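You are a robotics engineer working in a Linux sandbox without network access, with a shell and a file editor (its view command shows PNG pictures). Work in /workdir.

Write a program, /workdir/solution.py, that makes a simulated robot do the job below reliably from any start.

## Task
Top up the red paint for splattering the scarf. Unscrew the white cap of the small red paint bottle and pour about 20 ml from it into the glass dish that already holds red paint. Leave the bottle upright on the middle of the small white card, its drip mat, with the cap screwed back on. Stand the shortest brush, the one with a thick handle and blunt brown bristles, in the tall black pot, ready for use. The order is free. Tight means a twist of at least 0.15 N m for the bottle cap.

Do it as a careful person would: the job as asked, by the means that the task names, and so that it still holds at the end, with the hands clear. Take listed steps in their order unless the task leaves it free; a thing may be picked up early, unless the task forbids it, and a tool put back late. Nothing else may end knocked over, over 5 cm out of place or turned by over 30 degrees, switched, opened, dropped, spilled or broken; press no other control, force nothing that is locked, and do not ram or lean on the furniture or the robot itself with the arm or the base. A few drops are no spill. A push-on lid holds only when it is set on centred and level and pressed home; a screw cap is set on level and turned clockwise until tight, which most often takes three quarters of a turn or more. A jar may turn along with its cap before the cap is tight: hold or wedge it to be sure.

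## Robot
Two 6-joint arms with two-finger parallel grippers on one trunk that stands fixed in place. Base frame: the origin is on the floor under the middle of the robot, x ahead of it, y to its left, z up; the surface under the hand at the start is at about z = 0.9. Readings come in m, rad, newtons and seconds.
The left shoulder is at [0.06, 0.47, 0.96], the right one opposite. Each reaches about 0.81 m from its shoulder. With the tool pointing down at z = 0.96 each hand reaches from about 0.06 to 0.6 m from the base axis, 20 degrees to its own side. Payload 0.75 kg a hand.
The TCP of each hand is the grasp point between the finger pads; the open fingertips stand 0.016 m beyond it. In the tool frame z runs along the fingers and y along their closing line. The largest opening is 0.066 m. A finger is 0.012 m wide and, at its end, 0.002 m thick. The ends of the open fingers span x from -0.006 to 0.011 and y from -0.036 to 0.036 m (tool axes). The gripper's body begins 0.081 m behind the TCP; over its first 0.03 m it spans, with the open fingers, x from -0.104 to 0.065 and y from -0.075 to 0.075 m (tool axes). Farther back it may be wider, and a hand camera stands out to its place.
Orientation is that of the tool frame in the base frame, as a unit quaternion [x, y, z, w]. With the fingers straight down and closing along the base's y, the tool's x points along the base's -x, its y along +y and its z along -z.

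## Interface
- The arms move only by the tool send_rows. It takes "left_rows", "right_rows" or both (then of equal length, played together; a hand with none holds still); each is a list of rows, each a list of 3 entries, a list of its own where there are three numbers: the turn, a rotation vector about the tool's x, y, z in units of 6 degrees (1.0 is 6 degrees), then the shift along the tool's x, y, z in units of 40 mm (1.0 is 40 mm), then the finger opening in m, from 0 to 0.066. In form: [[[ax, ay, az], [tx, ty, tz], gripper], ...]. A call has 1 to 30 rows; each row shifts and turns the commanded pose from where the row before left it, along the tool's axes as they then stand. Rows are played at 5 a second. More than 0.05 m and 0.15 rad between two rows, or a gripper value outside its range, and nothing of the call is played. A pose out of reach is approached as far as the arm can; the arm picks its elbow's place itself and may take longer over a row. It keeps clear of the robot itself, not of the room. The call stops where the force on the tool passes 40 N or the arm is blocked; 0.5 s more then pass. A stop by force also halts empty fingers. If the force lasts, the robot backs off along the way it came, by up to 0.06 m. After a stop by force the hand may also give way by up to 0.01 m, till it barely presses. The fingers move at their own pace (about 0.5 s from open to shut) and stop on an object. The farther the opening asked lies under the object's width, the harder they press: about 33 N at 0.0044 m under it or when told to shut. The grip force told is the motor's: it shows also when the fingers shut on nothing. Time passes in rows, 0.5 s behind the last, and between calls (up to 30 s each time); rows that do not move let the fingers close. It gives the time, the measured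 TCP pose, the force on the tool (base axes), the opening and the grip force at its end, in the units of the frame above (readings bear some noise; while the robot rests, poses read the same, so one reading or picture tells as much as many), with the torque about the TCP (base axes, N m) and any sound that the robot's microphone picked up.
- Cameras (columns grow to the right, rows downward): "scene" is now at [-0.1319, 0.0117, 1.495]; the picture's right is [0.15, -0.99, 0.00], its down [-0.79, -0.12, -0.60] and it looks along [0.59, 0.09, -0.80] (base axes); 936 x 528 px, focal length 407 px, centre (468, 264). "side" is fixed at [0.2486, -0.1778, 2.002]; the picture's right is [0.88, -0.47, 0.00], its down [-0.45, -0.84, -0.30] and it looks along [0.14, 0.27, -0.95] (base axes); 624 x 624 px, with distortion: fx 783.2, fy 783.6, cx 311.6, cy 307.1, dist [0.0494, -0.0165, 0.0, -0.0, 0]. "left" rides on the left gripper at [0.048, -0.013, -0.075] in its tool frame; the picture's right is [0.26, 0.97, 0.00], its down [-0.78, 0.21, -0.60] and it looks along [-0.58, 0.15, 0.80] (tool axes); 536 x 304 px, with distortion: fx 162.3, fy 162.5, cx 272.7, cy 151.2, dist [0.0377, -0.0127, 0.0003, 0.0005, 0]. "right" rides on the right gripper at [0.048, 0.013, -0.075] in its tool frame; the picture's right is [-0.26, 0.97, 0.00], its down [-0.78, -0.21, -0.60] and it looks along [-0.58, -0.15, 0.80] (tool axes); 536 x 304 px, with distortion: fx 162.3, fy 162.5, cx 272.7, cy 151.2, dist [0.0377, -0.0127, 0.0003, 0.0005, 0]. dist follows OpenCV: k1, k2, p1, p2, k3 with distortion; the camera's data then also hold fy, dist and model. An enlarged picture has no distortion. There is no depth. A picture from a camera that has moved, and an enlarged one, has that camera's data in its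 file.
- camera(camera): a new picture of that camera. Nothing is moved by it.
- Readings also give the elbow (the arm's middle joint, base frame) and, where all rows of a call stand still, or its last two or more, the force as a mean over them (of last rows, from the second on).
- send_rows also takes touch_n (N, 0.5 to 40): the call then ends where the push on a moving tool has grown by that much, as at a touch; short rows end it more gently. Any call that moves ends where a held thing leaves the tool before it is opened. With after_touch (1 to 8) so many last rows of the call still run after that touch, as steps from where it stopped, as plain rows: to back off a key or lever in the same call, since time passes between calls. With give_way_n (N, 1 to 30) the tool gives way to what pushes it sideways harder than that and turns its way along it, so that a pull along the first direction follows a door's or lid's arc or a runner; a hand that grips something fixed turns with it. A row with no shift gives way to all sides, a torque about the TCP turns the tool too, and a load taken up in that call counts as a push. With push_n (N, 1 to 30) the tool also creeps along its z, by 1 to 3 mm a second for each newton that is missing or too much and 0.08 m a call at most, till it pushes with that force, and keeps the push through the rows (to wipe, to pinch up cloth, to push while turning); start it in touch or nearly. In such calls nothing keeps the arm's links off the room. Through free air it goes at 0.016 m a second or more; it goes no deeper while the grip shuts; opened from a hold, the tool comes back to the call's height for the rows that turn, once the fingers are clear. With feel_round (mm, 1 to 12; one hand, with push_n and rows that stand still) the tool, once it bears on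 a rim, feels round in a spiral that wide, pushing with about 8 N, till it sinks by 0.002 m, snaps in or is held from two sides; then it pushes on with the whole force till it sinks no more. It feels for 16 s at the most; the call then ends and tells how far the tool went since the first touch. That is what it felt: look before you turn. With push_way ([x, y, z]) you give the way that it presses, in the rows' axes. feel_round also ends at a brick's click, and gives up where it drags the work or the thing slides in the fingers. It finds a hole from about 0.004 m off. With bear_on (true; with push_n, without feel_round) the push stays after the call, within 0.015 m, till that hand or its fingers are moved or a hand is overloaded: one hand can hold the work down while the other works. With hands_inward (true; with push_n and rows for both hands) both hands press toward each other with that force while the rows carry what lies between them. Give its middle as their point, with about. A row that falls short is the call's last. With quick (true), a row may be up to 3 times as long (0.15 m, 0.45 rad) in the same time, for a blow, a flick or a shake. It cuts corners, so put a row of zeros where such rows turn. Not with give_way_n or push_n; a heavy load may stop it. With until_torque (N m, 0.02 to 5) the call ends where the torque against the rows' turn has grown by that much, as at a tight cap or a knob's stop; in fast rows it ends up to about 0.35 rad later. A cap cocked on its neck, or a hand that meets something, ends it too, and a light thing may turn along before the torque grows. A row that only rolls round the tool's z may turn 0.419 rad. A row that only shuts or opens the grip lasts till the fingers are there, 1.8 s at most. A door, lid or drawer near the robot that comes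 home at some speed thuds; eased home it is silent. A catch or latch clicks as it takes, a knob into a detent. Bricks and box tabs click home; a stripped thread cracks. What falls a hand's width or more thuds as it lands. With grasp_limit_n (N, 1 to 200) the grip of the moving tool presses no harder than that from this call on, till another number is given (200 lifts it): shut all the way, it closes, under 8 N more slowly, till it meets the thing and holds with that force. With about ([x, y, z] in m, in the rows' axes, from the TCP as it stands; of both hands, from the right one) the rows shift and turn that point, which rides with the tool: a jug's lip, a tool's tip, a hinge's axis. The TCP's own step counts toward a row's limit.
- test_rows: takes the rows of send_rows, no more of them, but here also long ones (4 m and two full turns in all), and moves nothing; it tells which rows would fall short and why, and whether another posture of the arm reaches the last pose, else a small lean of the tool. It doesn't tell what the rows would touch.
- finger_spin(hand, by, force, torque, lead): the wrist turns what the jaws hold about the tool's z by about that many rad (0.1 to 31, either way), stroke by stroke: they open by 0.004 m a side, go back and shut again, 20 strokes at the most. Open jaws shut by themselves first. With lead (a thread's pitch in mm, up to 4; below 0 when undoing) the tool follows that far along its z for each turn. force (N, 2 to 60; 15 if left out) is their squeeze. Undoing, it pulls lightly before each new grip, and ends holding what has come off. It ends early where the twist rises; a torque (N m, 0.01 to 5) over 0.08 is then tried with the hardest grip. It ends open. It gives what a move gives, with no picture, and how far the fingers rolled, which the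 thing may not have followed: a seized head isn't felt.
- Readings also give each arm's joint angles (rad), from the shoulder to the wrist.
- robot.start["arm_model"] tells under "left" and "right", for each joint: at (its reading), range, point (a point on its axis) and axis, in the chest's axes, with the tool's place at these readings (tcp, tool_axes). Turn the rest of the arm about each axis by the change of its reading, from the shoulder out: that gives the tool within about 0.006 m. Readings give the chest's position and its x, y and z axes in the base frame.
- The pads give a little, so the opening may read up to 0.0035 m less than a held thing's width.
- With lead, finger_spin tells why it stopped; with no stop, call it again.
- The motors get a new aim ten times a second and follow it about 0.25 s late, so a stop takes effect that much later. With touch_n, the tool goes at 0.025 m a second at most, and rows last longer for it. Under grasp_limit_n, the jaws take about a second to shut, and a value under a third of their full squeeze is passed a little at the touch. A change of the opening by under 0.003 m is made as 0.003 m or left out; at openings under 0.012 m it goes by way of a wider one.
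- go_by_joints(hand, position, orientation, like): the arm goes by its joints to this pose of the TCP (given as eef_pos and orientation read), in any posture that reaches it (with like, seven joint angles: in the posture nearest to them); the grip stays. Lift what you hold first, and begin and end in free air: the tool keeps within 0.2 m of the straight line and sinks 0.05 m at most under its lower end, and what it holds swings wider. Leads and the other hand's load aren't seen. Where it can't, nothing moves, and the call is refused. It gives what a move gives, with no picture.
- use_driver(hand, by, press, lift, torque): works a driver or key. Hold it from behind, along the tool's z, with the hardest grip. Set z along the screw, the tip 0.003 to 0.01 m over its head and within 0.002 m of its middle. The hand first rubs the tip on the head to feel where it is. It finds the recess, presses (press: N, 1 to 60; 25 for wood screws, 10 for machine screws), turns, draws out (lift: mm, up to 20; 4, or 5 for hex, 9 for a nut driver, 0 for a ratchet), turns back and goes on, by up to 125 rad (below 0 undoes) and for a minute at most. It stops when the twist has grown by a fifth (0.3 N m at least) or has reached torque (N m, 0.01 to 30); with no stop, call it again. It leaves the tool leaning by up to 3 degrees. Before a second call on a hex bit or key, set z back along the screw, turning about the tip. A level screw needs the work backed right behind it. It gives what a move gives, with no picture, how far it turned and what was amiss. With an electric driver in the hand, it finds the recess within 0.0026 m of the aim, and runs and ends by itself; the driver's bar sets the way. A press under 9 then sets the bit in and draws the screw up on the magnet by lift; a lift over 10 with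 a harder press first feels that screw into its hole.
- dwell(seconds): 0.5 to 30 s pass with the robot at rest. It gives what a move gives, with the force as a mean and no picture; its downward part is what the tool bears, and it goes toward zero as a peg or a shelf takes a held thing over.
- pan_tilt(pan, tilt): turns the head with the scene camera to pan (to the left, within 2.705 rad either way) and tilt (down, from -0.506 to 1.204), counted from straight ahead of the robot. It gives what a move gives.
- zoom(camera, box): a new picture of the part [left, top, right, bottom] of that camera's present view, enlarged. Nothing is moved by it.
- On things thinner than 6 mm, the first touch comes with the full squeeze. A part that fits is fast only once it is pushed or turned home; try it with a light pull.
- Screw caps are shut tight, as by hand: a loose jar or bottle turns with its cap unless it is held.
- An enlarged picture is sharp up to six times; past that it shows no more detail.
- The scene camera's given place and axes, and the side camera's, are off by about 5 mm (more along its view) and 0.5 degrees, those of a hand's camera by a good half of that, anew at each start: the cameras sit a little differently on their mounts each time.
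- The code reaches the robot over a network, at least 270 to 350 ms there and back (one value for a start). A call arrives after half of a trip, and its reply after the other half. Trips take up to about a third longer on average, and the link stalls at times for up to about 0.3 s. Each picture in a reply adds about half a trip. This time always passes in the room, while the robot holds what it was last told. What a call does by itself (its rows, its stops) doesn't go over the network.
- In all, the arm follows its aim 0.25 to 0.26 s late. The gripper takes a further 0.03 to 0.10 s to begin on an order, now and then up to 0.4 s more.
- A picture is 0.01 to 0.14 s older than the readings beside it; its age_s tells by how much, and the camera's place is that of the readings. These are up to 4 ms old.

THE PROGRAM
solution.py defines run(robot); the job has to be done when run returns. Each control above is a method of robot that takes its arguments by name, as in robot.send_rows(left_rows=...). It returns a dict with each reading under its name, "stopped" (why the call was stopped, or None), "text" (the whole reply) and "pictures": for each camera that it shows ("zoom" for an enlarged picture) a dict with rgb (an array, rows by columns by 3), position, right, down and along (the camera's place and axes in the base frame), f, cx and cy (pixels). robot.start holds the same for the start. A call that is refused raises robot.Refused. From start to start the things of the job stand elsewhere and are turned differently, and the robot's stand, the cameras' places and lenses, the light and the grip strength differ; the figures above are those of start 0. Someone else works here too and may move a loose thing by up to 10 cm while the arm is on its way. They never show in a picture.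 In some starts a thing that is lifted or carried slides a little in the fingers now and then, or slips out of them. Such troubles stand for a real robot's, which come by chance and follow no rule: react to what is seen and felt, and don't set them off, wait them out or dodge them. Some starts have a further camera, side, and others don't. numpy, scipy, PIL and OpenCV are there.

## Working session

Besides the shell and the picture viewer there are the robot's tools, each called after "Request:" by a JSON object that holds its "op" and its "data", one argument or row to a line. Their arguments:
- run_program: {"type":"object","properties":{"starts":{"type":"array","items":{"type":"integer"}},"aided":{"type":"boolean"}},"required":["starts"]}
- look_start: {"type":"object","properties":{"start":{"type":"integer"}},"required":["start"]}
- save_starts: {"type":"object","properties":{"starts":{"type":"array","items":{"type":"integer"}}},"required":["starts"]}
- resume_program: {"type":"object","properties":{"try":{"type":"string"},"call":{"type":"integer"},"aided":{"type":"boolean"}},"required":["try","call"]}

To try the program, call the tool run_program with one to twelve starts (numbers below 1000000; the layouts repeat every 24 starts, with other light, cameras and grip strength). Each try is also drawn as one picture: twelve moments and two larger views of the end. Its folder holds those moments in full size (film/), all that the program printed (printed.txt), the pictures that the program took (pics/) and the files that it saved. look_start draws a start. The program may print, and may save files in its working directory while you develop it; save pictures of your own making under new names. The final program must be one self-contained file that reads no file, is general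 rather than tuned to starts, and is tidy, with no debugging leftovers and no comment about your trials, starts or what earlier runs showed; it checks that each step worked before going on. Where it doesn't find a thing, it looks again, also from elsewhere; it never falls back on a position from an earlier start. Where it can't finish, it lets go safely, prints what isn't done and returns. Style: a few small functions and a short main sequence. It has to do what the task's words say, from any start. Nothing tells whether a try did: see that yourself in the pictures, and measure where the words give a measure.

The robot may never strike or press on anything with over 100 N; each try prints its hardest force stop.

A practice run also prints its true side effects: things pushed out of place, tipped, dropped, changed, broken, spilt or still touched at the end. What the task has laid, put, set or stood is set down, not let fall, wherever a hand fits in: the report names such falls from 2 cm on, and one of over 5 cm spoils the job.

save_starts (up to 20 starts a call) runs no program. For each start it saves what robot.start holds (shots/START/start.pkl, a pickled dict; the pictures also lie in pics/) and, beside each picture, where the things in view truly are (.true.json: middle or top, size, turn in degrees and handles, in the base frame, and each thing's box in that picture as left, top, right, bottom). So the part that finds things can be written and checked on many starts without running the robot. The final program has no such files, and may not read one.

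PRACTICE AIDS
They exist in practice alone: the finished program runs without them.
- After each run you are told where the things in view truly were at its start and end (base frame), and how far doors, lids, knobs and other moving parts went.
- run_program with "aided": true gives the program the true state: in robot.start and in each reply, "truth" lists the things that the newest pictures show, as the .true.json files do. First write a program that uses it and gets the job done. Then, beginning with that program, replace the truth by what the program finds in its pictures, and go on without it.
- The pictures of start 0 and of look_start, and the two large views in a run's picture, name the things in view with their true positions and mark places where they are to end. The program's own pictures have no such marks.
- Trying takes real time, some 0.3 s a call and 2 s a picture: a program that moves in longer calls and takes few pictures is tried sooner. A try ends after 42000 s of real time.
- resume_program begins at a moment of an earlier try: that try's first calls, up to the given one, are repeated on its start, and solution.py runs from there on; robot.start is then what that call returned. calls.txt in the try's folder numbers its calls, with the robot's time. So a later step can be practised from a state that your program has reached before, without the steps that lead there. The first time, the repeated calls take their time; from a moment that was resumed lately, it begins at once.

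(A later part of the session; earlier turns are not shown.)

View /workdir/dev/m.png

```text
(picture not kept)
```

```bash
cd /workdir; cat src/a_geometry.py src/b_vision.py src/c_things.py
```

```text
from contextlib import closing, suppress
from copy import copy
from itertools import product

import cv2
import numpy as np
from scipy.spatial.distance import cdist
from scipy.spatial.transform import Rotation

# ---------------------------------------------------------------- geometry

MM = 0.001
DEG = np.pi / 180
TABLE = 0.9
UP = np.array([0.0, 0.0, 1.0])


def first_item(plan):
    return plan[0]


def unit(v):
    return v / np.linalg.norm(v, axis=-1, keepdims=True)


def shift(x=0.0, y=0.0, z=0.0):
    T = np.eye(4)
    T[:3, 3] = x, y, z
    return T


def turn(axis, angle):
    """Rotation about the x (0), y (1) or z (2) axis as a 4 x 4 pose."""
    T, i, j = np.eye(4), (axis + 1) % 3, (axis + 2) % 3
    T[i, i] = T[j, j] = np.cos(angle)
    T[j, i] = np.sin(angle)
    T[i, j] = -T[j, i]
    return T


def motion(v):
    """Pose from a shift and a rotation vector."""
    T = shift(*v[:3])
    T[:3, :3] = cv2.Rodrigues(np.asarray(v[3:6], float))[0]
    return T


def twist(T):
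    """Shift and rotation vector of a pose."""
    return np.r_[T[:3, 3], Rotation.from_matrix(T[:3, :3]).as_rotvec()]


def inv(T):
    out = np.eye(4)
    out[:3, :3] = T[:3, :3].T
    out[:3, 3] = -T[:3, 3] @ T[:3, :3]
    return out


def apply(T, points):
    return points @ T[:3, :3].T + T[:3, 3]


def angle_between(a, b):
    return np.arccos(np.clip(unit(a) @ unit(b), -1, 1))


def apart(A, B):
    """The distance between two poses, seen from above."""
    return np.linalg.norm(A[:2, 3] - B[:2, 3])


def between(A, B, step, turn_step):
    """Poses on the straight way from A (left out) to B."""
    v = twist(inv(A) @ B)
    n = int(max(1, np.ceil(np.linalg.norm(v[:3]) / step), np.ceil(np.linalg.norm(v[3:]) / turn_step)))
    return [A @ motion(v * (i + 1) / n) for i in range(n)]


def above(T, height):
    return shift(z=height) @ T


def behind(T, distance):
    return T @ shift(z=-distance)


def upright(T, place):
    """The pose stood upright at a place, without turning it about the vertical."""
    return shift(*place[:3, 3]) @ turn(2, np.arctan2(T[1, 0] - T[0, 1], T[0, 0] + T[1, 1]))


def grid(xs, ys, zs):
    """All combinations of the coordinates, given in mm."""
    return np.stack(np.meshgrid(xs, ys, zs), -1).reshape(-1, 3) * MM


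def circle(radius, z, n=12):
    a = np.arange(n) * 2 * np.pi / n
    return np.stack([radius * np.cos(a), radius * np.sin(a), z + 0 * a], 1) * MM


def arc(radius, z):
    """Points on the side of a circle that faces -x."""
    return circle(radius, z, 14)[5:10]


def balls(points, radius):
    return np.c_[points, np.full(len(points), radius * MM)]


def carry(T, spheres):
    return np.c_[apply(T, spheres[:, :3]), spheres[:, 3]]


def lowest(spheres):
    return (spheres[:, 2] - spheres[:, 3]).min()


def gaps(spheres, cylinders):
    """Distances between balls and upright cylinders (x, y, radius, top)."""
    side = np.linalg.norm(spheres[:, None, :2] - cylinders[:, :2], axis=2) - cylinders[:, 2]
    over = spheres[:, 2:3] - cylinders[:, 3]
    return np.where((side > 0) & (over > 0), np.hypot(side, over), np.maximum(side, over)) - spheres[:, 3:]


def ball_gap(a, b):
    return (cdist(a[:, :3], b[:, :3]) - a[:, 3:] - b[:, 3]).min()


# ---------------------------------------------------------------- kinematics

SIGN = {"left": -1, "right": 1}
UPPER_ARM, FOREARM, HAND, ELBOW_OFFSET = 0.3059, 0.3, 0.1998, 0.1966
JOINT_LOW = np.array([-3.054, -1.815, 0.035, -3.054, -1.833, -3.054])
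JOINT_HIGH = np.array([3.054, 1.222, 3.106, 3.054, 2.199, 3.054])
LINK_TO_TOOL = turn(1, np.pi / 2)


def shoulder(hand):
    return np.array([0.06, -0.47 * SIGN[hand], 0.96])


def tool_pose(point, heading, pitch, roll=0.0):
    """TCP at the point, the fingers pointing along the heading and down by the pitch."""
    return shift(*point) @ turn(2, heading) @ turn(1, pitch) @ turn(0, roll) @ LINK_TO_TOOL


def bearing(hand, point):
    d = point[:2] - shoulder(hand)[:2]
    return np.arctan2(d[1], d[0])


def links(hand, q):
    """Elbow and wrist points and the tool's pose for six joint angles."""
    s = SIGN[hand]
    base = shift(*shoulder(hand)) @ turn(2, s * q[0])
    elbow = base @ turn(1, q[1] + ELBOW_OFFSET) @ shift(z=UPPER_ARM)
    wrist = elbow @ turn(1, q[2] - ELBOW_OFFSET - np.pi / 2) @ shift(FOREARM)
    tool = wrist @ turn(0, s * q[3]) @ turn(1, q[4]) @ turn(0, s * q[5]) @ shift(HAND) @ LINK_TO_TOOL
    return elbow[:3, 3], wrist[:3, 3], tool


def postures(hand, T, offsets):
    """The readings of the joints, elbow up, that put the tool at T when they lie short of the truth by the offsets."""
    w = T[:3, 3] - HAND * T[:3, 2] - shoulder(hand)
    d = np.linalg.norm(w)
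    if not 0.1 < d < UPPER_ARM + FOREARM:
        return []
    yaw, lean = np.arctan2(w[1], w[0]), np.arctan2(np.hypot(w[0], w[1]), w[2])
    upper = lean - np.arccos((UPPER_ARM**2 + d * d - FOREARM**2) / (2 * UPPER_ARM * d)) - ELBOW_OFFSET
    fore = lean + np.arccos((FOREARM**2 + d * d - UPPER_ARM**2) / (2 * FOREARM * d))
    W = (turn(2, yaw) @ turn(1, fore - np.pi / 2)).T @ T @ LINK_TO_TOOL.T
    s, bend = SIGN[hand], np.arccos(np.clip(W[0, 0], -1, 1))
    found = [np.array([s * yaw, upper, fore - upper, s * np.arctan2(f * W[1, 0], -f * W[2, 0]), f * bend,
                       s * np.arctan2(f * W[0, 1], f * W[0, 2])]) for f in (1, -1)]
    found = [(q - offsets + np.pi) % (2 * np.pi) - np.pi for q in found]
    return [q for q in found if (q > JOINT_LOW).all() and (q < JOINT_HIGH).all()]


# ---------------------------------------------------------------- pictures

class View:
    """A picture without distortion, with the pose that its camera was read to have."""

    def __init__(self, picture):
        rgb, self.f = picture["rgb"], picture["f"]
        self.centre = np.array([picture["cx"], picture["cy"]]) - 0.5
        if "dist" in picture:
            lens = np.array([[self.f, 0, self.centre[0]], [0, picture["fy"], self.centre[1]], [0, 0, 1]])
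            self.f, self.centre = 2 * self.f, 2 * self.centre
            ideal = np.array([[self.f, 0, self.centre[0]], [0, self.f, self.centre[1]], [0, 0, 1]])
            size = 2 * rgb.shape[1], 2 * rgb.shape[0]
            maps = cv2.initUndistortRectifyMap(lens, picture["dist"], None, ideal, size, cv2.CV_32FC1)
            rgb = cv2.remap(rgb, *maps, cv2.INTER_CUBIC, borderMode=cv2.BORDER_REPLICATE)
        self.rgb = rgb
        self.size = np.array(rgb.shape[1::-1])
        self.lab = cv2.GaussianBlur(cv2.cvtColor(rgb, cv2.COLOR_RGB2LAB).astype(np.float32), (0, 0), 1.1)
        u, _, v = np.linalg.svd(np.stack([picture["right"], picture["down"], picture["along"]], 1))
        self.read = shift(*picture["position"])
        self.read[:3, :3] = u @ v
        self.pose = self.read
        self.blockers = np.zeros((0, 4))

    def pixels(self, points):
        """Where points given in the camera's frame show."""
        return self.centre + self.f * points[..., :2] / np.maximum(points[..., 2:], 1e-3)

    def project(self, points):
        return self.pixels(apply(inv(self.pose), points))

    def inside(self, pixels, border=4):
        return ((pixels > border) & (pixels < self.size - 1 - border)).all(-1)

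    def hidden(self, points):
        """Which points, given in the camera's frame, lie behind one of the blocking balls."""
        centres, radii = self.blockers[:, :3], self.blockers[:, 3]
        along = unit(points) @ centres.T
        near = (centres ** 2).sum(1) - along ** 2 < radii ** 2
        return (near & (along > 0) & (along < np.linalg.norm(points, axis=1)[:, None])).any(1)


def sample(image, pixels):
    """The image's values at an array of pixels of any shape."""
    flat = pixels.reshape(-1, 2).astype(np.float32)
    padded = np.resize(flat, (-(-len(flat) // 1024), 1024, 2))
    values = cv2.remap(image, padded, None, cv2.INTER_LINEAR, borderMode=cv2.BORDER_REPLICATE)
    return values.reshape(-1, *image.shape[2:])[:len(flat)].reshape(*pixels.shape[:-1], *image.shape[2:])


# ---------------------------------------------------------------- outlines and their fit to edges

def segment(a, b, gap):
    """Points along an edge, each with the edge's direction."""
    a, b = np.array(a, float), np.array(b, float)
    t = np.linspace(0.05, 0.95, max(3, int(np.linalg.norm(b - a) / gap)))[:, None]
    return np.hstack([a + (b - a) * t, np.tile(unit(b - a), (len(t), 1))])


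def polygon(corners, gap):
    edges = np.vstack([segment(a, b, gap) for a, b in zip(corners, np.roll(corners, 1, 0))])
    return lambda eye: edges


def revolved(walls, rings, gap):
    """Outline of a body of revolution about z, in mm.

    A wall is (r0, z0, r1, z1). A ring is (r, z, face): its near half always shows, and its far half
    from above where face is 1 or from below where it is -1.
    """
    def outline(eye):
        eye, parts = eye / MM, []
        towards, distance = np.arctan2(eye[1], eye[0]), max(np.hypot(eye[0], eye[1]), 1e-6)
        for r0, z0, r1, z1 in walls:
            grazing = (r0 + (r1 - r0) / (z1 - z0) * (eye[2] - z0)) / distance
            if abs(grazing) < 0.95:
                for a in towards + np.arccos(grazing) * np.array([1, -1]):
                    c, s = np.cos(a), np.sin(a)
                    parts.append(segment([r0 * c, r0 * s, z0], [r1 * c, r1 * s, z1], gap))
        for r, z, face in rings:
            a = np.arange(0, 2 * np.pi, gap / r)
            a = a[(distance * np.cos(a - towards) > r) | (face * (eye[2] - z) > 0)]
            parts.append(np.stack([r * np.cos(a), r * np.sin(a), z + 0 * a, -np.sin(a), np.cos(a), 0 * a], 1))
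        return np.vstack(parts) * [MM, MM, MM, 1, 1, 1]
    return outline


def placed(outline, T):
    """The outline of a thing that is fixed at T in another frame."""
    def moved(eye):
        edges = outline(apply(inv(T), eye))
        return np.hstack([apply(T, edges[:, :3]), edges[:, 3:] @ T[:3, :3].T])
    return moved


def expected_edges(view, outline, T):
    """The visible outline of a thing at T in the camera's frame: its points, their pixels and normals."""
    edges = outline(inv(T)[:3, 3])
    points = apply(T, edges[:, :3])
    pixels = view.pixels(points)
    along = view.pixels(points + 1e-4 * edges[:, 3:] @ T[:3, :3].T) - pixels + 1e-12
    keep = (points[:, 2] > 0.02) & view.inside(pixels) & ~view.hidden(points)
    return edges[keep, :3], pixels[keep], unit(along[keep])[:, ::-1] * [1, -1]


def best_overlay(view, pixels, normals, reach, roll, scatter):
    """The pixels shifted by up to reach and turned by up to roll so that they lie on the most edges.

    A shift that is unlikely by its covariance, the scatter, has to earn that by more edges.
    """
    gradient = np.dstack([cv2.Sobel(view.lab, -1, 1, 0), cv2.Sobel(view.lab, -1, 0, 1)]) / 8
    steps = np.arange(-int(reach / 2), int(reach / 2) + 1) * 2
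    moves = np.stack(np.meshgrid(steps, steps), -1).reshape(-1, 1, 2)
    cost = 0.02 * (moves @ np.linalg.inv(scatter) * moves).sum((1, 2))
    few = slice(None, None, 1 + len(pixels) // 120)
    middle, best = pixels.mean(0), (-1, pixels)
    turns = int(roll * np.linalg.norm(pixels - middle, axis=1).max() / 4)
    for angle in np.linspace(-roll, roll, 2 * turns + 1) if turns else [0]:
        turned = (pixels - middle) @ turn(2, angle)[:2, :2].T + middle
        at = np.clip(np.round(turned[few] + moves).astype(int), 0, view.size - 1)
        g = gradient[at[..., 1], at[..., 0]]
        across = np.linalg.norm(g[..., :3] * normals[few, :1] + g[..., 3:] * normals[few, 1:], axis=-1)
        score = (across / (across + 4)).mean(1) - cost
        if score.max() > best[0]:
            best = score.max(), turned + moves[score.argmax()]
    return best[1]


def nearest_edges(view, pixels, normals, reach):
    """The marked edge near each pixel along its normal, and whether there is one."""
    steps = np.arange(-reach - 1, reach + 1.01, 0.5)
    line = sample(view.lab, pixels[:, None] + steps[:, None] * normals[:, None])
    g, steps = np.linalg.norm(line[:, 2:] - line[:, :-2], axis=-1), steps[2:-2]
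    a, b, c = g[:, :-2], g[:, 1:-1], g[:, 2:]
    merit = ((b >= a) & (b >= c) & (b > 1.5)) * np.sqrt(b) * np.exp(-(steps / reach) ** 2)
    pick = np.arange(len(g)), merit.argmax(1)
    a, b, c = a[pick], b[pick], c[pick]
    offset = steps[pick[1]] + np.clip(0.25 * (a - c) / np.minimum(a - 2 * b + c, -1e-6), -0.25, 0.25)
    return pixels + offset[:, None] * normals, merit[pick] > 0


def solve(matches, x, spread, noise):
    """Robust least squares: a match is (view, place, points, pixels, normals), x has a prior around zero."""
    def misses(x):
        return np.concatenate([[0]] + [((view.pixels(apply(place(x), points)) - pixels) * normals).sum(1)
                                       for view, place, points, pixels, normals in matches if len(points)])
    r = misses(x)
    J = np.stack([(misses(x + 1e-3 * s) - r) / 1e-3 for s in np.diag(spread)], 1) / noise
    r, z, dz = r / noise, x / spread, np.zeros(len(x))
    for _ in range(8):
        weighted = J.T / (1 + (r + J @ dz) ** 2) / 4
        dz = -np.linalg.solve(weighted @ J + np.eye(len(x)), weighted @ r + z)
    return x + dz * spread


def overlay_matches(sightings, x, spread, reach, roll):
    """Matches that pull the sightings of one view, as a whole, to where they fit the picture best."""
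    view = sightings[0][0]
    found = [expected_edges(view, outline, place(x)) for _, outline, place in sightings]
    pixels, normals = (np.vstack([f[k] for f in found]) for k in (1, 2))
    if len(pixels) < 10:
        return []
    middles = [view.pixels(apply(sightings[0][2](x + dx), found[0][0].mean(0))) for dx in [0, *np.diag(spread)]]
    steps = np.array(middles[1:]) - middles[0]
    moved = best_overlay(view, pixels, normals, reach, roll, steps.T @ steps + 9 * np.eye(2))
    moved = np.split(moved, np.cumsum([len(f[0]) for f in found]))
    return [(view, s[2], f[0], m, f[2]) for s, f, m in zip(sightings, found, moved)]


def edge_matches(sightings, x, reach):
    """For each (view, outline, place(x)) the match of its outline with the picture's edges within reach."""
    matches = []
    for view, outline, place in sightings:
        points, pixels, normals = expected_edges(view, outline, place(x))
        edges, ok = nearest_edges(view, pixels, normals, reach) if len(points) else (pixels, slice(0))
        matches.append((view, place, points[ok], edges[ok], normals[ok]))
    return matches


def refine(sightings, x, spread, reaches=(10, 6, 4, 2.5, 2)):
    """Fit x so that the sightings lie on the pictures' edges."""
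    for reach in reaches:
        x = solve(edge_matches(sightings, x, reach), x, spread, reach / 4)
    return x


def support(sightings, x):
    """The share of the expected outline that lies on edges."""
    hits = [np.zeros(0, bool)]
    for view, outline, place in sightings:
        _, pixels, normals = expected_edges(view, outline, place(x))
        if len(pixels):
            edges, ok = nearest_edges(view, pixels, normals, 3)
            hits.append(ok & (np.linalg.norm(edges - pixels, axis=1) < 1.5))
    hits = np.concatenate(hits)
    return hits.sum() / max(len(hits), 30)


# ---------------------------------------------------------------- the things and how they are recognised

# A thing's frame is on the table under it; one that lies has its x along its axis.
BRUSH_AXIS = shift(z=7 * MM) @ turn(1, np.pi / 2)
FALLEN_AXIS = shift(-49 * MM, 0, 17.2 * MM) @ turn(1, np.pi / 2)
GUISES = {"bottle": {"bottle": 1, "open bottle": 1, "fallen bottle": 0.72}}
OUTLINES = {
    "card": polygon(grid([63.5, -63.5], [44.45, -44.45], 0.7)[[0, 1, 3, 2]], 5 * MM),
    "table edge": lambda eye: np.vstack([segment([0, -0.3, z], [0, 0.3, z], 5 * MM) for z in (0, -0.036)]),
    "pot": revolved([(37.9, 20, 39.8, 120)], [(39.9, 124.1, 1)], 6),
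    "dish": revolved([], [(34.2, 35.5, 1)], 5),
    "bottle": revolved([(17.2, 5, 17.2, 65), (15.4, 79, 15.4, 96)],
                       [(15.3, 76.9, 0), (15.1, 98.1, 1), (17, 65.6, 0), (16.1, 1, -1)], 4),
    "open bottle": revolved([(17, 5, 17, 65), (10.2, 78, 10.2, 93)],
                            [(10.2, 94.3, 1), (16.9, 65.6, 0), (16.4, 1, 0)], 3),
    "cap": revolved([(15.4, 2, 15.4, 19)], [(15.3, 0, -1), (15.1, 21.2, 1)], 2.5),
    "brush": placed(revolved([(3.7, -72, 7, -8), (7, -3, 6.3, 20), (6.3, 22, 6.8, 50), (7.2, 54, 7.8, 72)],
                             [(7.5, 73, 1), (3, -73.5, -1), (6.3, 20, 0), (7, 52, 0)], 2.5), BRUSH_AXIS),
}
OUTLINES["fallen bottle"] = placed(OUTLINES["bottle"], FALLEN_AXIS)
BOTTLE_BALLS = np.vstack([balls(circle(12, 5, 8), 5), balls(grid(0, 0, [18, 34, 50, 62]), 17.5), balls(grid(0, 0, 85), 13)])
SHAPES = {
    "bottle": BOTTLE_BALLS,
    "open bottle": BOTTLE_BALLS,
    "fallen bottle": carry(FALLEN_AXIS, BOTTLE_BALLS),
    "cap": balls(circle(8, 8, 6), 8),
    "brush": np.vstack([balls(grid(np.linspace(-70, -30, 6), 0, 7), 5), balls(grid(np.linspace(-20, 66, 9), 0, 7), 7.5)]),
}
RED_BOTTLE = [("red", 0.9, np.vstack([arc(16.9, 67.5), arc(15.5, 72)])), ("red", 0.35, np.vstack([arc(17, z) for z in (3, 15, 30)])),
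              ("red", 0, grid(0, [-21, 21], [5, 25, 45, 67]))]
BRUSH_HANDLE = grid([-69, -60, -50, -40, -30, -20, -10, 0, 15, 35, 46], 0, 9)


def upper_side(radius, *heights):
    """Points round the fallen bottle's axis that face upwards."""
    return apply(FALLEN_AXIS, np.vstack([arc(radius, z) for z in heights]))


# A probe is a colour, the share of its points that should have it, and these points.
PROBES = {
    "card": [("white", 1, grid([-55, -20, 20, 55], [-36, 0, 36], 0)),
             ("white", 0, np.vstack([grid([-40, 0, 40], [-54, 54], 0), grid([-74, 74], [-34, 34], 0)]))],
    "table edge": [("bare", 1, grid([-12, 5, 25], [-300, -150, 0, 150, 300], 0)),
                   ("bare", 0, grid([-4, -25], [-300, -150, 0, 150, 300], -36))],
    "pot": [("dark", 1, grid(0, [-30, -10, 10, 30], [10, 50, 90])), ("dark", 1, circle(28, 124)),
            ("dark", 0, np.vstack([grid(0, [-52, 52], [20, 70, 120]), grid([-54], [-15, 15], 0)]))],
    "dish": [("red", 1, circle(23, 20)), ("red", 1, circle(8, 20, 4)), ("red", 0, circle(44, 20))],
    "bottle": RED_BOTTLE + [("white", 0.9, grid(0, [-9, 0, 9], [86, 98])), ("red", 0, np.vstack([arc(15.4, 80), arc(15.4, 88)]))],
    "fallen bottle": [("red", 0.8, upper_side(16.9, 3)), ("white", 0.8, upper_side(15.4, 85, 94)), ("red", 0, upper_side(15.4, 85, 94)),
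                      ("bare", 0, upper_side(10, 20, 35, 50, 65)), ("red", 0, grid([-40, -20, 0, 20], [-24, 24], 17))],
    "open bottle": RED_BOTTLE + [("red", 0.9, np.vstack([arc(10, 82), arc(10, 91)])), ("red", 0, grid(0, [-15, 15], [84, 92]))],
    "cap": [("white", 1, circle(11, 21)), ("new", 0.6, circle(13, 12)), ("new", 0, circle(34, 5))],
    "brush": [("white", 0.9, BRUSH_HANDLE), ("new", 0.7, BRUSH_HANDLE), ("red", 0, BRUSH_HANDLE), ("white", 0, grid([60, 70], 0, 9)),
              ("new", 0, grid([-84], 0, 0)), *(("new", 0, grid([-60, -30, 0, 30], side, 0)) for side in (-18, 18))],
}
YAWS = {"table edge": np.arange(-15, 16) * DEG, "card": np.arange(-90, 90, 6) * DEG,
        "brush": np.arange(-180, 180, 5) * DEG, "fallen bottle": np.arange(-180, 180, 8) * DEG}
WORK_AREA = grid(np.arange(180, 760, 4), np.arange(-450, 450, 4), TABLE / MM)


def ramp(value, low, high):
    return np.clip((value - low) / (high - low), 0, 1)


def redness(view, points):
    """How red the picture is at these points."""
    light = np.log(sample(view.rgb, view.project(points)) + 6.0)
    return ramp(light[..., 0] - light[..., 1], 0.45, 0.95)


def changes(view, earlier):
    """How much each pixel differs from what an earlier picture showed at that spot of the table."""
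    corners = grid([300, 600], [-200, 200], TABLE / MM)
    warp = cv2.getPerspectiveTransform(*(v.project(corners).astype(np.float32) for v in (earlier, view)))
    difference = view.lab - cv2.warpPerspective(earlier.lab, warp, tuple(view.size), borderMode=cv2.BORDER_REPLICATE)
    return ramp(np.linalg.norm(difference - np.median(difference, (0, 1)), axis=2), 7, 16)


def colour_maps(view, earlier=None):
    """How red, white, dark or like the bare table each pixel is, and how new. With nothing earlier, white counts as new."""
    light = np.log(cv2.GaussianBlur(view.rgb, (0, 0), 0.8).astype(np.float32) + 6)
    pixels = view.project(WORK_AREA[::7])
    tone = light - np.median(sample(light, pixels[view.inside(pixels)]), 0)
    r, g, b = np.moveaxis(tone, 2, 0)
    red, white = ramp(r - g, 0.3, 0.7), ramp(b, 0.25, 0.5) * ramp(g, 0.05, 0.25)
    bare = ramp(-abs(r - b), -0.25, -0.12) * ramp(-abs(g), -0.45, -0.25)
    return {"red": red, "white": white, "bare": bare, "dark": ramp(-r, 0.5, 0.8) * (1 - red),
            "new": changes(view, earlier) * (1 - bare) if earlier else white}


def likeness(view, maps, name, places, yaw=None):
    """How well the colours on and around each of the places fit a thing. With no yaw, its x points away from the camera."""
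    x = unit((places - view.pose[:3, 3]) * [1, 1, 0]) if yaw is None else turn(2, yaw)[:3, 0] + 0 * places
    axes, score = np.stack([x, np.cross(UP, x), UP + 0 * x], 1), 1
    for colour, share, points in PROBES[name]:
        seen = sample(maps[colour], view.project(places[:, None] + points @ axes)).mean(1)
        score = score * (np.minimum(seen / share, 0.9 + 0.1 * seen) if share else 1 - 0.8 * seen)
    return score


def candidates(view, maps, name, places, count=8):
    """The likeliest poses of a thing at any of the places by its colours, each with its score."""
    places = places[view.inside(view.project(places))]
    if name in YAWS:
        places = places[sample(cv2.dilate(maps[PROBES[name][0][0]], np.ones((31, 31))), view.project(places)) > 0.3]
    if not len(places):
        return []
    scores = np.array([likeness(view, maps, name, places, yaw) for yaw in YAWS.get(name, [None])]) * (1 - 0.02 * abs(places[:, 1]))
    yaws, found = YAWS.get(name, np.zeros(1)), []
    for _ in range(count):
        k, i = np.unravel_index(scores.argmax(), scores.shape)
        found.append((scores[k, i], shift(*places[i]) @ turn(2, yaws[k])))
        scores[np.ix_(np.cos(yaws - yaws[k]) > -0.5, np.linalg.norm(places - places[i], axis=1) < 0.02)] = 0
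    return found
```

```bash
cd /workdir; cat src/d_arm.py; 
```

```text
# ---------------------------------------------------------------- the arms

OPEN = 0.066
NOTHING = np.zeros((0, 4))
FINGER_TAPER = 0.35
FRICTION = np.array([0.0025, 0.015, 0.008, 0.003, 0.0035, 0.003])


class Trouble(Exception):
    """A step did not work out."""


def finger_balls():
    """One finger, on the +y side of a shut gripper, as balls in the tool's frame."""
    parts = []
    for z in (13.5, 10.5, 7, 3, -1.5, -7, -13, -20, -29, -39, -51, -64):
        low, high, inner, radius = (np.interp(-z, [-16, 42, 58], v)
                                    for v in ([-3, -24, -29], [11, 29, 29], [0, 4, 5], [2, 12, 13]))
        parts.append(balls(grid(np.linspace(low + radius, high - radius, 4), inner + radius, z), radius))
    return np.vstack(parts)


FINGER = finger_balls()
GRIPPER_BODY = np.vstack([
    balls(grid([-7, 7], np.linspace(-63, 63, 9), -90), 17),
    balls(grid([-98, -74], [-12, 12], [-107, -125]), 16),
    balls(grid([-50, -30], 0, -124), 20),
    balls(grid([30, 53], [-13, 13], -87), 15),
    balls(grid(0, 0, [-135, -165, -200]), 38)])


def hand_balls(opening):
    finger = FINGER + [0, opening / 2, 0, 0]
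    return np.vstack([finger, finger * [1, -1, 1, 1], GRIPPER_BODY])


class Arm:
    """One arm. Its joints q are as read; its poses are true ones, as far as its error is known."""

    def __init__(self, robot, hand):
        self.robot, self.hand, self.twin = robot, hand, None
        self.error = np.zeros(15)
        self.grip = self.wide = OPEN
        self.holds, self.in_hand, self.width, self.stand = None, np.eye(4), OPEN, None
        self.take_in(robot.start, np.delete(robot.start[hand + "_joint angles"], 2))

    def take_in(self, reply, aimed=None):
        """Take in a reply's readings. The lag is how far friction holds the joints behind their aim.

        The fingers stand in a V, so they close further as a bottle held from the side creeps towards the palm.
        """
        if self.stand is not None:
            self.in_hand = shift(z=(reply[self.hand + "_opening"] - self.opening) / FINGER_TAPER) @ self.in_hand
        q = np.delete(reply[self.hand + "_joint angles"], 2)
        self.lag = np.clip((self.q + self.lag if aimed is None else aimed) - q, -FRICTION, FRICTION)
        self.q, self.opening = q, reply[self.hand + "_opening"]
        self.read = shift(*reply[self.hand + "_eef_pos"])
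        self.read[:3, :3] = Rotation.from_quat(reply[self.hand + "_orientation"]).as_matrix()
        self.torque = -self.read[:3, 2] @ reply[self.hand + "_moment"]

    def note(self, reply, aimed=None):
        self.take_in(reply, aimed)
        self.twin.take_in(reply)
        if reply["stopped"]:
            self.lag = np.zeros(6)
        return reply["stopped"]

    def wait(self, seconds=0.5):
        self.note(self.robot.dwell(seconds=seconds))

    def pose_at(self, q):
        return shift(*self.error[6:9]) @ links(self.hand, q + self.error[:6])[2]

    @property
    def pose(self):
        return self.pose_at(self.q) @ inv(links(self.hand, self.q)[2]) @ self.read

    @property
    def thing(self):
        """The pose of what the hand holds."""
        return self.pose @ self.in_hand

    def tool_for(self, pose):
        return pose @ inv(self.in_hand)

    def camera_pose(self, q, read, error):
        """Where the hand's camera truly is, given its read pose, joint offsets, base shift and mount error."""
        true = shift(*error[6:9]) @ links(self.hand, q + error[:6])[2]
        return true @ inv(links(self.hand, q)[2]) @ read @ motion(error[9:])

    def postures(self, T):
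        return postures(self.hand, shift(*-self.error[6:9]) @ T, self.error[:6])

    def follow(self, poses, q=None):
        """Joint angles along the poses, without a jump, or None."""
        path = [self.q if q is None else q]
        for T in poses:
            near = [q for q in self.postures(T) if abs(q - path[-1]).max() < 0.6]
            if not near:
                return None
            path.append(near[0])
        return path[1:]

    def balls(self, q=None, opening=None, loaded=True):
        """The hand, its load and the forearm as balls (x, y, z, radius)."""
        elbow, wrist, T = links(self.hand, (self.q if q is None else q) + self.error[:6])
        load = carry(self.in_hand, SHAPES[self.holds]) if self.holds and loaded else NOTHING
        hand = np.vstack([hand_balls(opening or self.opening), load])
        return np.vstack([carry(T, hand), balls(np.linspace(wrist, elbow, 7)[1:], 40)]) + np.r_[self.error[6:9], 0]

    def send(self, steps, aimed=None, **options):
        """Play steps (shift and rotation vector) as rows. Gives the reason if they were stopped."""
        rows = [[(v[3:] / (6 * DEG)).tolist(), (v[:3] / 0.04).tolist(), self.grip] for v in steps]
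        return self.note(self.robot.send_rows(**{self.hand + "_rows": rows}, **options), aimed)

    def play(self, path, boost=1.0):
        """Go through the joint angles, a row each, aiming ahead of them by the joints' friction."""
        for first in range(0, len(path), 30):
            steps, q, lag = [], self.q, self.lag
            aim = links(self.hand, q + lag)[2]
            part = path[first:first + 30]
            for i, goal in enumerate(part):
                ahead = part[min(i + 2, len(part) - 1)] - q
                lag = lag + boost * np.clip(abs(ahead) / 0.002 - 0.5, 0, 1) * (FRICTION * np.sign(ahead) - lag)
                q, v = goal, twist(inv(aim) @ links(self.hand, goal + lag)[2])
                steps.append(v / max(1, np.linalg.norm(v[:3]) / 0.049, np.linalg.norm(v[3:]) / 0.149))
                aim = aim @ motion(steps[-1])
            stopped = self.send(steps, q + lag)
            if stopped:
                raise Trouble(f"the {self.hand} arm was stopped ({stopped})")

    def trace(self, poses):
        path = self.follow(poses)
        if path is None:
            raise Trouble(f"the {self.hand} arm cannot follow its way")
        self.play(path)

    def line(self, goal, step=0.01, tolerance=0.005):
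        """Move straight to a pose, close in on it, and take back the aim so that the joints do not creep on."""
        self.trace(between(self.pose, goal, step, 6 * step))
        for slack in np.array([0, 0, 0, 0.3, 0.6, 0.9, 1.2, 1.5]) * MM:
            miss = twist(inv(self.pose) @ goal)
            if max(np.linalg.norm(miss[:3]), np.linalg.norm(miss[3:]) / 8) < tolerance + slack:
                break
            self.play(self.follow([goal]) or [], boost=0.7)
        self.send([twist(inv(links(self.hand, self.q + self.lag)[2]) @ links(self.hand, self.q)[2])], self.q)
        log("line", self.hand, (self.pose[:3, 3] - goal[:3, 3]) / MM)  #D

    def sink(self, goal, step=0.0025, press=0.009):
        """Lower the tool in short steps, steering with the wrist, till it is at the goal or something holds it up.

        That shows in how far it trails its aim: by press near the goal, and by more where it is still high.
        """
        def nudge(v):
            aimed = self.follow([self.pose_at(self.q + self.lag) @ motion(v)])
            if not aimed:
                raise Trouble(f"the {self.hand} hand cannot go down")
            return self.send([v], aimed[0])
        self.trace([above(self.pose, -1.5 * MM)])
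        height, trail, stopped = (self.pose - goal)[2, 3], 0, None
        while height > 0 and trail < press + max(0, height - 0.008) and not stopped:
            miss = (inv(self.pose) @ above(goal, height))[:3, 3]
            aside = 0.7 * miss / max(1, np.linalg.norm(miss) / 0.004)
            stopped = nudge(np.r_[aside - step * self.pose[2, :3], np.cross(UP, aside) / HAND])
            before, height = height, (self.pose - goal)[2, 3]
            trail = max(0, trail + step - (before - height))
            TRAIL.append((self.pose - goal)[:3, 3] / MM)  #D
        if trail > 0.003 and not stopped:
            nudge(np.r_[(trail - 0.003) * self.pose[2, :3], 0, 0, 0])
        log("sink", self.hand, trail / MM, twist(inv(goal) @ self.pose)[3:] / DEG, trail_text())  #D

    def roll(self, end, pitch=0.0, rate=0.1, **options):
        """Roll the tool towards this reading of its last joint, along a thread, by one call's worth at most."""
        angle = np.clip(end - self.q[5], -30 * rate, 30 * rate)
        count = min(30, int(abs(angle) / rate) + 1)
        step = np.array([0, 0, pitch / (2 * np.pi), 0, 0, 1]) * SIGN[self.hand] * angle / count
        return self.send([step] * count, **options)

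    def open(self, opening=None):
        """Open the fingers, by default as wide as they were last."""
        self.grip = self.wide = opening or self.wide
        self.holds = self.stand = None
        self.send(np.zeros((2, 6)))

    def shut(self, force=200):
        self.grip = 0.0
        self.send(np.zeros((2, 6)), grasp_limit_n=force)
        self.width = self.opening

    def check_hold(self):
        """Make sure that the shut fingers still have between them what they were shut on."""
        if self.grip or self.opening < max(self.width / 2, 0.004):
            self.holds = self.stand = None
            raise Trouble(f"the {self.hand} hand holds nothing")
```

```bash
cd /workdir; cat src/e_cell.py; 
```

```text
# ---------------------------------------------------------------- the work place

CYLINDERS = {"pot": (0.041, 0.126), "dish": (0.035, 0.037), "bottle": (0.018, 0.1), "cap": (0.016, 0.022)}
LYING = {"brush": 0.007, "fallen bottle": 0.0172}
LANDMARKS = ("card", "pot", "dish", "bottle")
CLUTTER_HEIGHT, FARTHEST = 0.17, 0.46
HEAD_SPREAD = np.array([0.005, 0.005, 0.008, 0.012, 0.012, 0.012])
ARM_SPREAD = np.r_[np.array([1, 0.5, 0.5, 2.5, 2, 3]) * DEG, np.array([6, 3, 3, 2, 2, 3.5]) * MM, [0.25 * DEG] * 3]


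class Cell:
    """The robot and what it knows about the table."""

    def __init__(self, robot):
        self.robot, self.rng = robot, np.random.default_rng(1)
        self.left, self.right = self.arms = Arm(robot, "left"), Arm(robot, "right")
        self.left.twin, self.right.twin = self.right, self.left
        self.head = np.zeros(6)
        self.places, self.shapes, self.clutter = {"table edge": shift(0.15, 0, TABLE)}, {}, NOTHING
        self.camera, self.earlier, self.loose = None, None, ["table edge", *LANDMARKS, "brush"]
        self.spot, self.grip, self.first_level, self.tilt = None, None, None, 70 * DEG

    def looks(self, name):
        """The name of the shape that a thing has just now."""
        return self.shapes.get(name, name)

    def aim_head(self, pan=0.0, tilt=0.75):
        self.robot.pan_tilt(pan=pan, tilt=tilt)
        self.camera = View(self.robot.camera(camera="scene")["pictures"]["scene"])

    def block(self, view):
        view.blockers = carry(inv(view.pose), np.vstack([arm.balls(loaded=False) for arm in self.arms])) + [0, 0, 0, 2 * MM]
        return view

    def zoom(self, point, radius):
        """An enlarged scene picture of what lies within the radius of a point."""
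        self.camera.pose = self.camera.read @ motion(self.head)
        middle = self.camera.project(np.array(point, float))
        half = self.camera.f * radius / np.linalg.norm(point - self.camera.pose[:3, 3])
        half = np.minimum(max(half, 45) * np.array([1.77, 1]), self.camera.size / 2)
        middle = np.clip(middle, half, self.camera.size - half)
        box = np.r_[middle - half, middle + half].round().astype(int).tolist()
        view = View(self.robot.zoom(camera="scene", box=box)["pictures"]["zoom"])
        view.pose = view.read @ motion(self.head)
        return self.block(view)

    def overview(self):
        return self.zoom([0.47, -0.03, TABLE], 0.33)

    def snapshot(self, arm):
        """A picture from a hand's camera."""
        arm.wait()
        view = View(self.robot.camera(camera=arm.hand)["pictures"][arm.hand])
        view.pose = arm.camera_pose(arm.q, view.read, arm.error)
        self.block(view)
        view.blockers = view.blockers[view.blockers[:, 2] > view.blockers[:, 3] + 5 * MM]
        return view

    def near_edge(self, inset, y):
        edge = self.places["table edge"]
        return shift(*(edge @ shift(inset, y - edge[1, 3]))[:3, 3])

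    def obstacles(self, without=()):
        """The table and the things on it as upright cylinders."""
        found = [[*(self.places["table edge"] @ shift(100))[:2, 3], 100, TABLE - 0.02 * ("table" in without)]]
        for name, place in self.places.items():
            if name not in without and self.looks(name) in LYING:
                found.extend([x, y, r + 2 * MM, z + r] for x, y, z, r in carry(place, SHAPES[self.looks(name)]))
            elif name not in without and name in CYLINDERS:
                found.append([*place[:2, 3], CYLINDERS[name][0], TABLE + CYLINDERS[name][1]])
        if "brush" not in self.loose:
            found.append([*self.places["pot"][:2, 3], 0.05, TABLE + 0.15])
        return np.vstack([found, NOTHING if "clutter" in without else self.clutter])

    def room(self, arm, without=(), **shape):
        """A function that tells the arm's clearance from everything else at given joint angles."""
        cylinders, others = self.obstacles(without), arm.twin.balls()

        def clearance(q):
            spheres = arm.balls(q, **shape)
            return min(gaps(spheres, cylinders).min(), ball_gap(spheres, others))
        return clearance

    def route(self, arm, goal, without=(), margin=0.025):
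        """Joint angles, a row apart, on a free way to the goal: direct, or else the shortest of a few by raised postures."""
        clearance = self.room(arm, without)

        def leg(a, b):
            n = int(np.ceil(max(abs(b - a) @ [0.7, 0.7, 0.45, 0.15, 0.2, 0] / 0.04, abs(b - a).sum() / 0.13, 1)))
            return list(np.linspace(a, b, n + 1)[1:])

        def raised(q):
            return q + self.rng.normal([0, -0.2, -0.1, 0, 0, 0], [0.15, 0.25, 0.25, 0.3, 0.3, 0.3])
        ends = [(arm.pose_at(q)[:3, 3], clearance(q)) for q in (arm.q, goal)]

        def free(q):
            point = arm.pose_at(q)[:3, 3]
            need = min(margin, *(max(gap, 0) * 0.8 + 0.1 * np.linalg.norm(point - end) - 2 * MM for end, gap in ends))
            return (q > JOINT_LOW).all() and (q < JOINT_HIGH).all() and q[2] > 0.4 and point[0] > 0.1 and clearance(q) > need
        found = []
        for attempt in range(300):
            vias = [[], [raised((arm.q + goal) / 2)], [raised(arm.q), raised(goal)]][attempt and 1 + attempt % 2]
            stops = [arm.q, *vias, goal]
            path = [q for a, b in zip(stops, stops[1:]) for q in leg(a, b)]
            if all(free(q) for q in vias + path[::4] + path):
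                found.append(path)
            if found and (attempt == 0 or len(found) > 3):
                break
        if not found:
            raise Trouble(f"the {arm.hand} arm finds no free way")
        return min(found, key=len)

    def travel(self, arm, goal, without=()):
        """Take the arm to the joint angles through free air."""
        arm.play(self.route(arm, goal, without))

    def park(self, *arms):
        for arm in arms or self.arms:
            goal = min(arm.postures(tool_pose([0.25, -0.5 * SIGN[arm.hand], 1.16], 0, np.pi / 2)), key=lambda q: abs(q[3]))
            if abs(goal - arm.q).max() > 0.15:
                self.travel(arm, goal)


# ---------------------------------------------------------------- finding things

def fit_poses(views, things, reach):
    """Fit things, each (outline, guess, spread, pivot), to pictures of which the first has the trusted camera.

    Gives their poses and the edges' support for each.
    """
    n = len(things)
    spread = np.concatenate([thing[2] for thing in things] + [[0.002] * 3 + [0.015] * 3] * (len(views) - 1))

    def pose(i, x):
        _, guess, _, pivot = things[i]
        return guess @ pivot @ motion(x[6 * i:]) @ inv(pivot)

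    def camera(k, x):
        return views[k].pose @ motion(x[6 * (n + k - 1):]) if k else views[0].pose
    sightings = [(view, things[i][0], lambda x, i=i, k=k: inv(camera(k, x)) @ pose(i, x))
                 for i in range(n) for k, view in enumerate(views)]
    x, roll = np.zeros(len(spread)), min(max(spread[3:6]), 8 * DEG)
    for share in (1, 0.4):
        matches = [m for sighting in sightings for m in overlay_matches([sighting], x, spread, reach * share, roll * share)]
        x = refine(sightings, solve(matches, x, spread, 2), spread, (7, 4, 2.5, 2))
    sketch(sightings, x)  #D
    return [pose(i, x) for i in range(n)], [support(sightings[i * len(views):][:len(views)], x) for i in range(n)]


def fit_on_table(view, name, guess, reach=40, doubt=(0.02, 0.02)):
    """The pose of a thing that rests on the table, from one picture, and the edges' support."""
    spread = [*doubt, 1e-6, 1e-6, 1e-6, 0.2 if name in YAWS else 1e-6]
    (pose,), (held,) = fit_poses([view], [(OUTLINES[name], guess, spread, np.eye(4))], reach)
    return pose, held


def close_up(cell, name, place):
    return cell.zoom(place[:3, 3] + UP * CYLINDERS.get(name, (0, 0))[1] / 2, 0.095)


def search(cell, view, maps, name, enlarge):
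    """Note a thing's shape and place, if a picture shows it by its colours and its outline. Tells whether it does."""
    places = WORK_AREA[apply(inv(cell.places["table edge"]), WORK_AREA)[:, 0] < FARTHEST]
    if name == "bottle" and "dish" in cell.places:
        places = places[np.linalg.norm(places - cell.places["dish"][:3, 3], axis=1) > 0.055]
    guesses = [(score * odds, shape, guess) for shape, odds in GUISES.get(name, {name: 1}).items()
               for score, guess in candidates(view, maps, shape, places)]
    best, seen = 0.33, None
    for score, shape, guess in sorted(guesses, key=first_item, reverse=True):
        if score > best:
            if enlarge and (seen is None or apart(guess, seen) > 0.03):
                seen, view = guess, close_up(cell, name, guess)
            place, held = fit_on_table(view, shape, guess)
            if score * held > best:
                best, cell.shapes[name], cell.places[name] = score * held, shape, place
    log("search", cell.looks(name), best, cell.places[name][:2, 3] if best > 0.33 else None)  #D
    return best > 0.33


def find_clutter(cell, view, maps):
    """Whatever else stands on the table, as tall thin cylinders."""
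    known = [np.c_[np.tile([x, y], (5, 1)), np.linspace(TABLE, top, 5), [radius + 0.015] * 5]
             for x, y, radius, top in cell.obstacles(["clutter"])[1:]]
    view.blockers = np.vstack([view.blockers, carry(inv(view.pose), np.vstack(known))])
    points = apply(inv(view.pose), WORK_AREA)
    odd = sample(np.maximum(maps["bare"], maps["white"]), view.pixels(points)) < 0.4
    odd &= view.inside(view.pixels(points)) & (apply(inv(cell.places["table edge"]), WORK_AREA)[:, 0] > 0.02)
    odd[odd] = ~view.hidden(points[odd] * 1.1)
    odd = odd.reshape(-1, len(np.unique(WORK_AREA[:, 0]))).astype(np.uint8)
    odd = cv2.erode(odd, np.ones((4, 4), np.uint8))[::3, ::3] > 0
    spots = WORK_AREA.reshape(-1, len(np.unique(WORK_AREA[:, 0])), 3)[::3, ::3][odd]
    return np.c_[spots[:, :2], np.tile([0.012, TABLE + CLUTTER_HEIGHT], (len(spots), 1))]


def viewpoints(cell):
    """Pictures of the table, each with whether it can be enlarged: from the head, the head turned, and the free hands."""
    yield cell.overview(), True
    try:
        for pan, tilt in ((0.3, 0.9), (-0.3, 0.6)):
            cell.aim_head(pan, tilt)
            yield cell.overview(), True
    finally:
        cell.aim_head()
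    for arm in cell.arms:
        if arm.grip:
            for q in arm.postures(tool_pose([0.38, -0.13 * SIGN[arm.hand], 1.17], 0, np.pi / 2, np.pi / 2 * SIGN[arm.hand]))[:1]:
                cell.travel(arm, q)
                view = cell.snapshot(arm)
                cell.park(arm)
                yield view, False


def survey(cell, *names):
    """Find the things anew, from as many viewpoints as it takes."""
    missing, first = list(names), None
    with closing(viewpoints(cell)) as views:
        for view, enlarge in views:
            maps = colour_maps(view, None if first else cell.earlier)
            first = first or (view, maps)
            missing = [name for name in missing if not search(cell, view, maps, name, enlarge)]
            if not missing:
                return first
    raise Trouble(f"the {missing[0]} was not found")


def survey_all(cell):
    """With the arms out of the way, find everything on the table. The picture is kept, with the brush blacked out."""
    cell.park()
    view, maps = survey(cell, *cell.loose)
    cell.clutter = find_clutter(cell, view, maps)
    if "brush" in cell.loose:
        ends = view.project(apply(cell.places["brush"], grid([-72, 72], 0, 8))).astype(int)
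        cv2.line(view.lab, *ends.tolist(), (0, 0, 0), 12)
        cell.earlier = view


# ---------------------------------------------------------------- calibration

def lookouts(cell, arm, count):
    """Well spread postures high over the table from which the hand's camera sees the landmarks."""
    camera = View(cell.robot.start["pictures"][arm.hand])
    mount = inv(Arm(cell.robot, arm.hand).read) @ camera.read
    camera.blockers = carry(inv(mount), hand_balls(OPEN)[:2 * len(FINGER)]) + [0, 0, 0, 8 * MM]
    marks = np.array([cell.places[name][:3, 3] for name in LANDMARKS])
    good, clearance = [], cell.room(arm)
    for _ in range(20000):
        point = cell.rng.uniform([0.2, -0.3, 1.06], [0.5, 0.3, 1.2])
        heading, pitch, roll = cell.rng.uniform([-0.7, 0.3, -3], [0.7, 1.7, 3])
        T = tool_pose(point, bearing(arm.hand, point) + heading, pitch, roll)
        seen = apply(inv(T @ mount), marks)
        shows = (seen[:, 2] > 0) & camera.inside(camera.pixels(seen), 60) & ~camera.hidden(seen)
        if shows[0] and shows.sum() >= 3 and seen[0, 2] < 0.33 and apply(T, GRIPPER_BODY[:, :3])[:, 2].min() > 1.08:
            good += [q for q in arm.postures(T) if q[4] > 0.25 and abs(q[3]) < 1.4 and q[2] > 0.9 and clearance(q) > 0.025]
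        if len(good) >= 40:
            break
    good, chosen = np.array(good), []
    for _ in range(min(count, len(good))):
        spacing = cdist(good * [1, 1, 1, 1, 1, 0.5], np.array(chosen or [good.mean(0)]) * [1, 1, 1, 1, 1, 0.5]).min(1)
        chosen.append(good[spacing.argmax()])
    return sorted(chosen, key=lambda q: q[5])


def adjust(cell, zooms, shots):
    """Fit the errors of the head and the arms and the landmarks' places to all pictures at once."""
    first = {name: 36 + 3 * i for i, name in enumerate(LANDMARKS)}
    spread = np.r_[HEAD_SPREAD, ARM_SPREAD, ARM_SPREAD, [0.05, 0.05, 0.1], [0.05, 0.05, 1e-6] * 3]
    x = np.r_[cell.head, cell.left.error, cell.right.error, np.zeros(12)]

    def place(name, x):
        dx, dy, yaw = x[first[name]:][:3]
        return cell.places[name] @ shift(dx, dy) @ turn(2, yaw)

    def sighting(view, name, camera):
        return view, OUTLINES[cell.looks(name)], lambda x: inv(camera(x)) @ place(name, x)
    sightings = [sighting(view, name, lambda x, view=view: view.read @ motion(x[:6])) for name, view in zooms.items()]
    matches = edge_matches(sightings, x, 4)
    for arm, q, view in shots:
        at = 6 + 15 * cell.arms.index(arm)
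        rough = [sighting(view, name, lambda x, view=view: view.read @ motion(x[:6])) for name in zooms]
        seen = [sighting(view, name, lambda x, a=arm, q=q, view=view, at=at: a.camera_pose(q, view.read, x[at:at + 15]))
                for name in zooms]
        alone = [(view, outline, lambda y, pose=pose: pose(np.r_[y, x[6:]])) for _, outline, pose in rough]
        loose, y = np.array([0.008] * 3 + [0.04] * 3), np.zeros(6)
        y = solve(overlay_matches(alone, y, 3 * loose, 50, 7 * DEG), y, loose * [0.3, 0.3, 0.3, 1, 1, 1], 2)
        y = refine(alone, y, loose)
        if support(alone, y) > 0.35:
            matches += [(view, s[2], *m[2:]) for s, m in zip(seen, edge_matches(alone, y, 3))]
            sightings += seen
    for noise in (10, 3, 1):
        x = solve(matches, x, spread, noise)
    x = refine(sightings, x, spread, (6, 4, 2.5, 2))
    cell.head, cell.left.error, cell.right.error = x[:6], x[6:21], x[21:36]
    fit = support(sightings, x)
    for name in zooms:
        cell.places[name] = place(name, x)
    return fit


def calibrate(cell):
    """Look at the landmarks with all cameras, giving the tall pot a wide berth while the arms' errors are unknown."""
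    cell.clutter = np.vstack([cell.clutter, [*cell.places["pot"][:2, 3], 0.15, TABLE + 0.14]])
    zooms = {name: close_up(cell, name, cell.places[name]) for name in LANDMARKS}
    adjust(cell, zooms, [])
    shots = []
    for arm in cell.arms:
        for q in lookouts(cell, arm, 6):
            cell.travel(arm, q)
            view = cell.snapshot(arm)
            shots.append((arm, arm.q, view))
        cell.park(arm)
    return adjust(cell, zooms, shots)


def prepare(cell):
    """Find the things and calibrate the cameras and the arms on them, again if one was moved meanwhile."""
    cell.park()
    cell.aim_head()
    survey_all(cell)
    fit = calibrate(cell)
    before = dict(cell.places)
    survey_all(cell)
    log("calibrated", fit, [apart(before[name], cell.places[name]) / MM for name in LANDMARKS])  #D
    if fit < 0.6 or max(apart(before[name], cell.places[name]) for name in LANDMARKS) > 0.005:
        raise Trouble("the calibration does not agree with the pictures")
```

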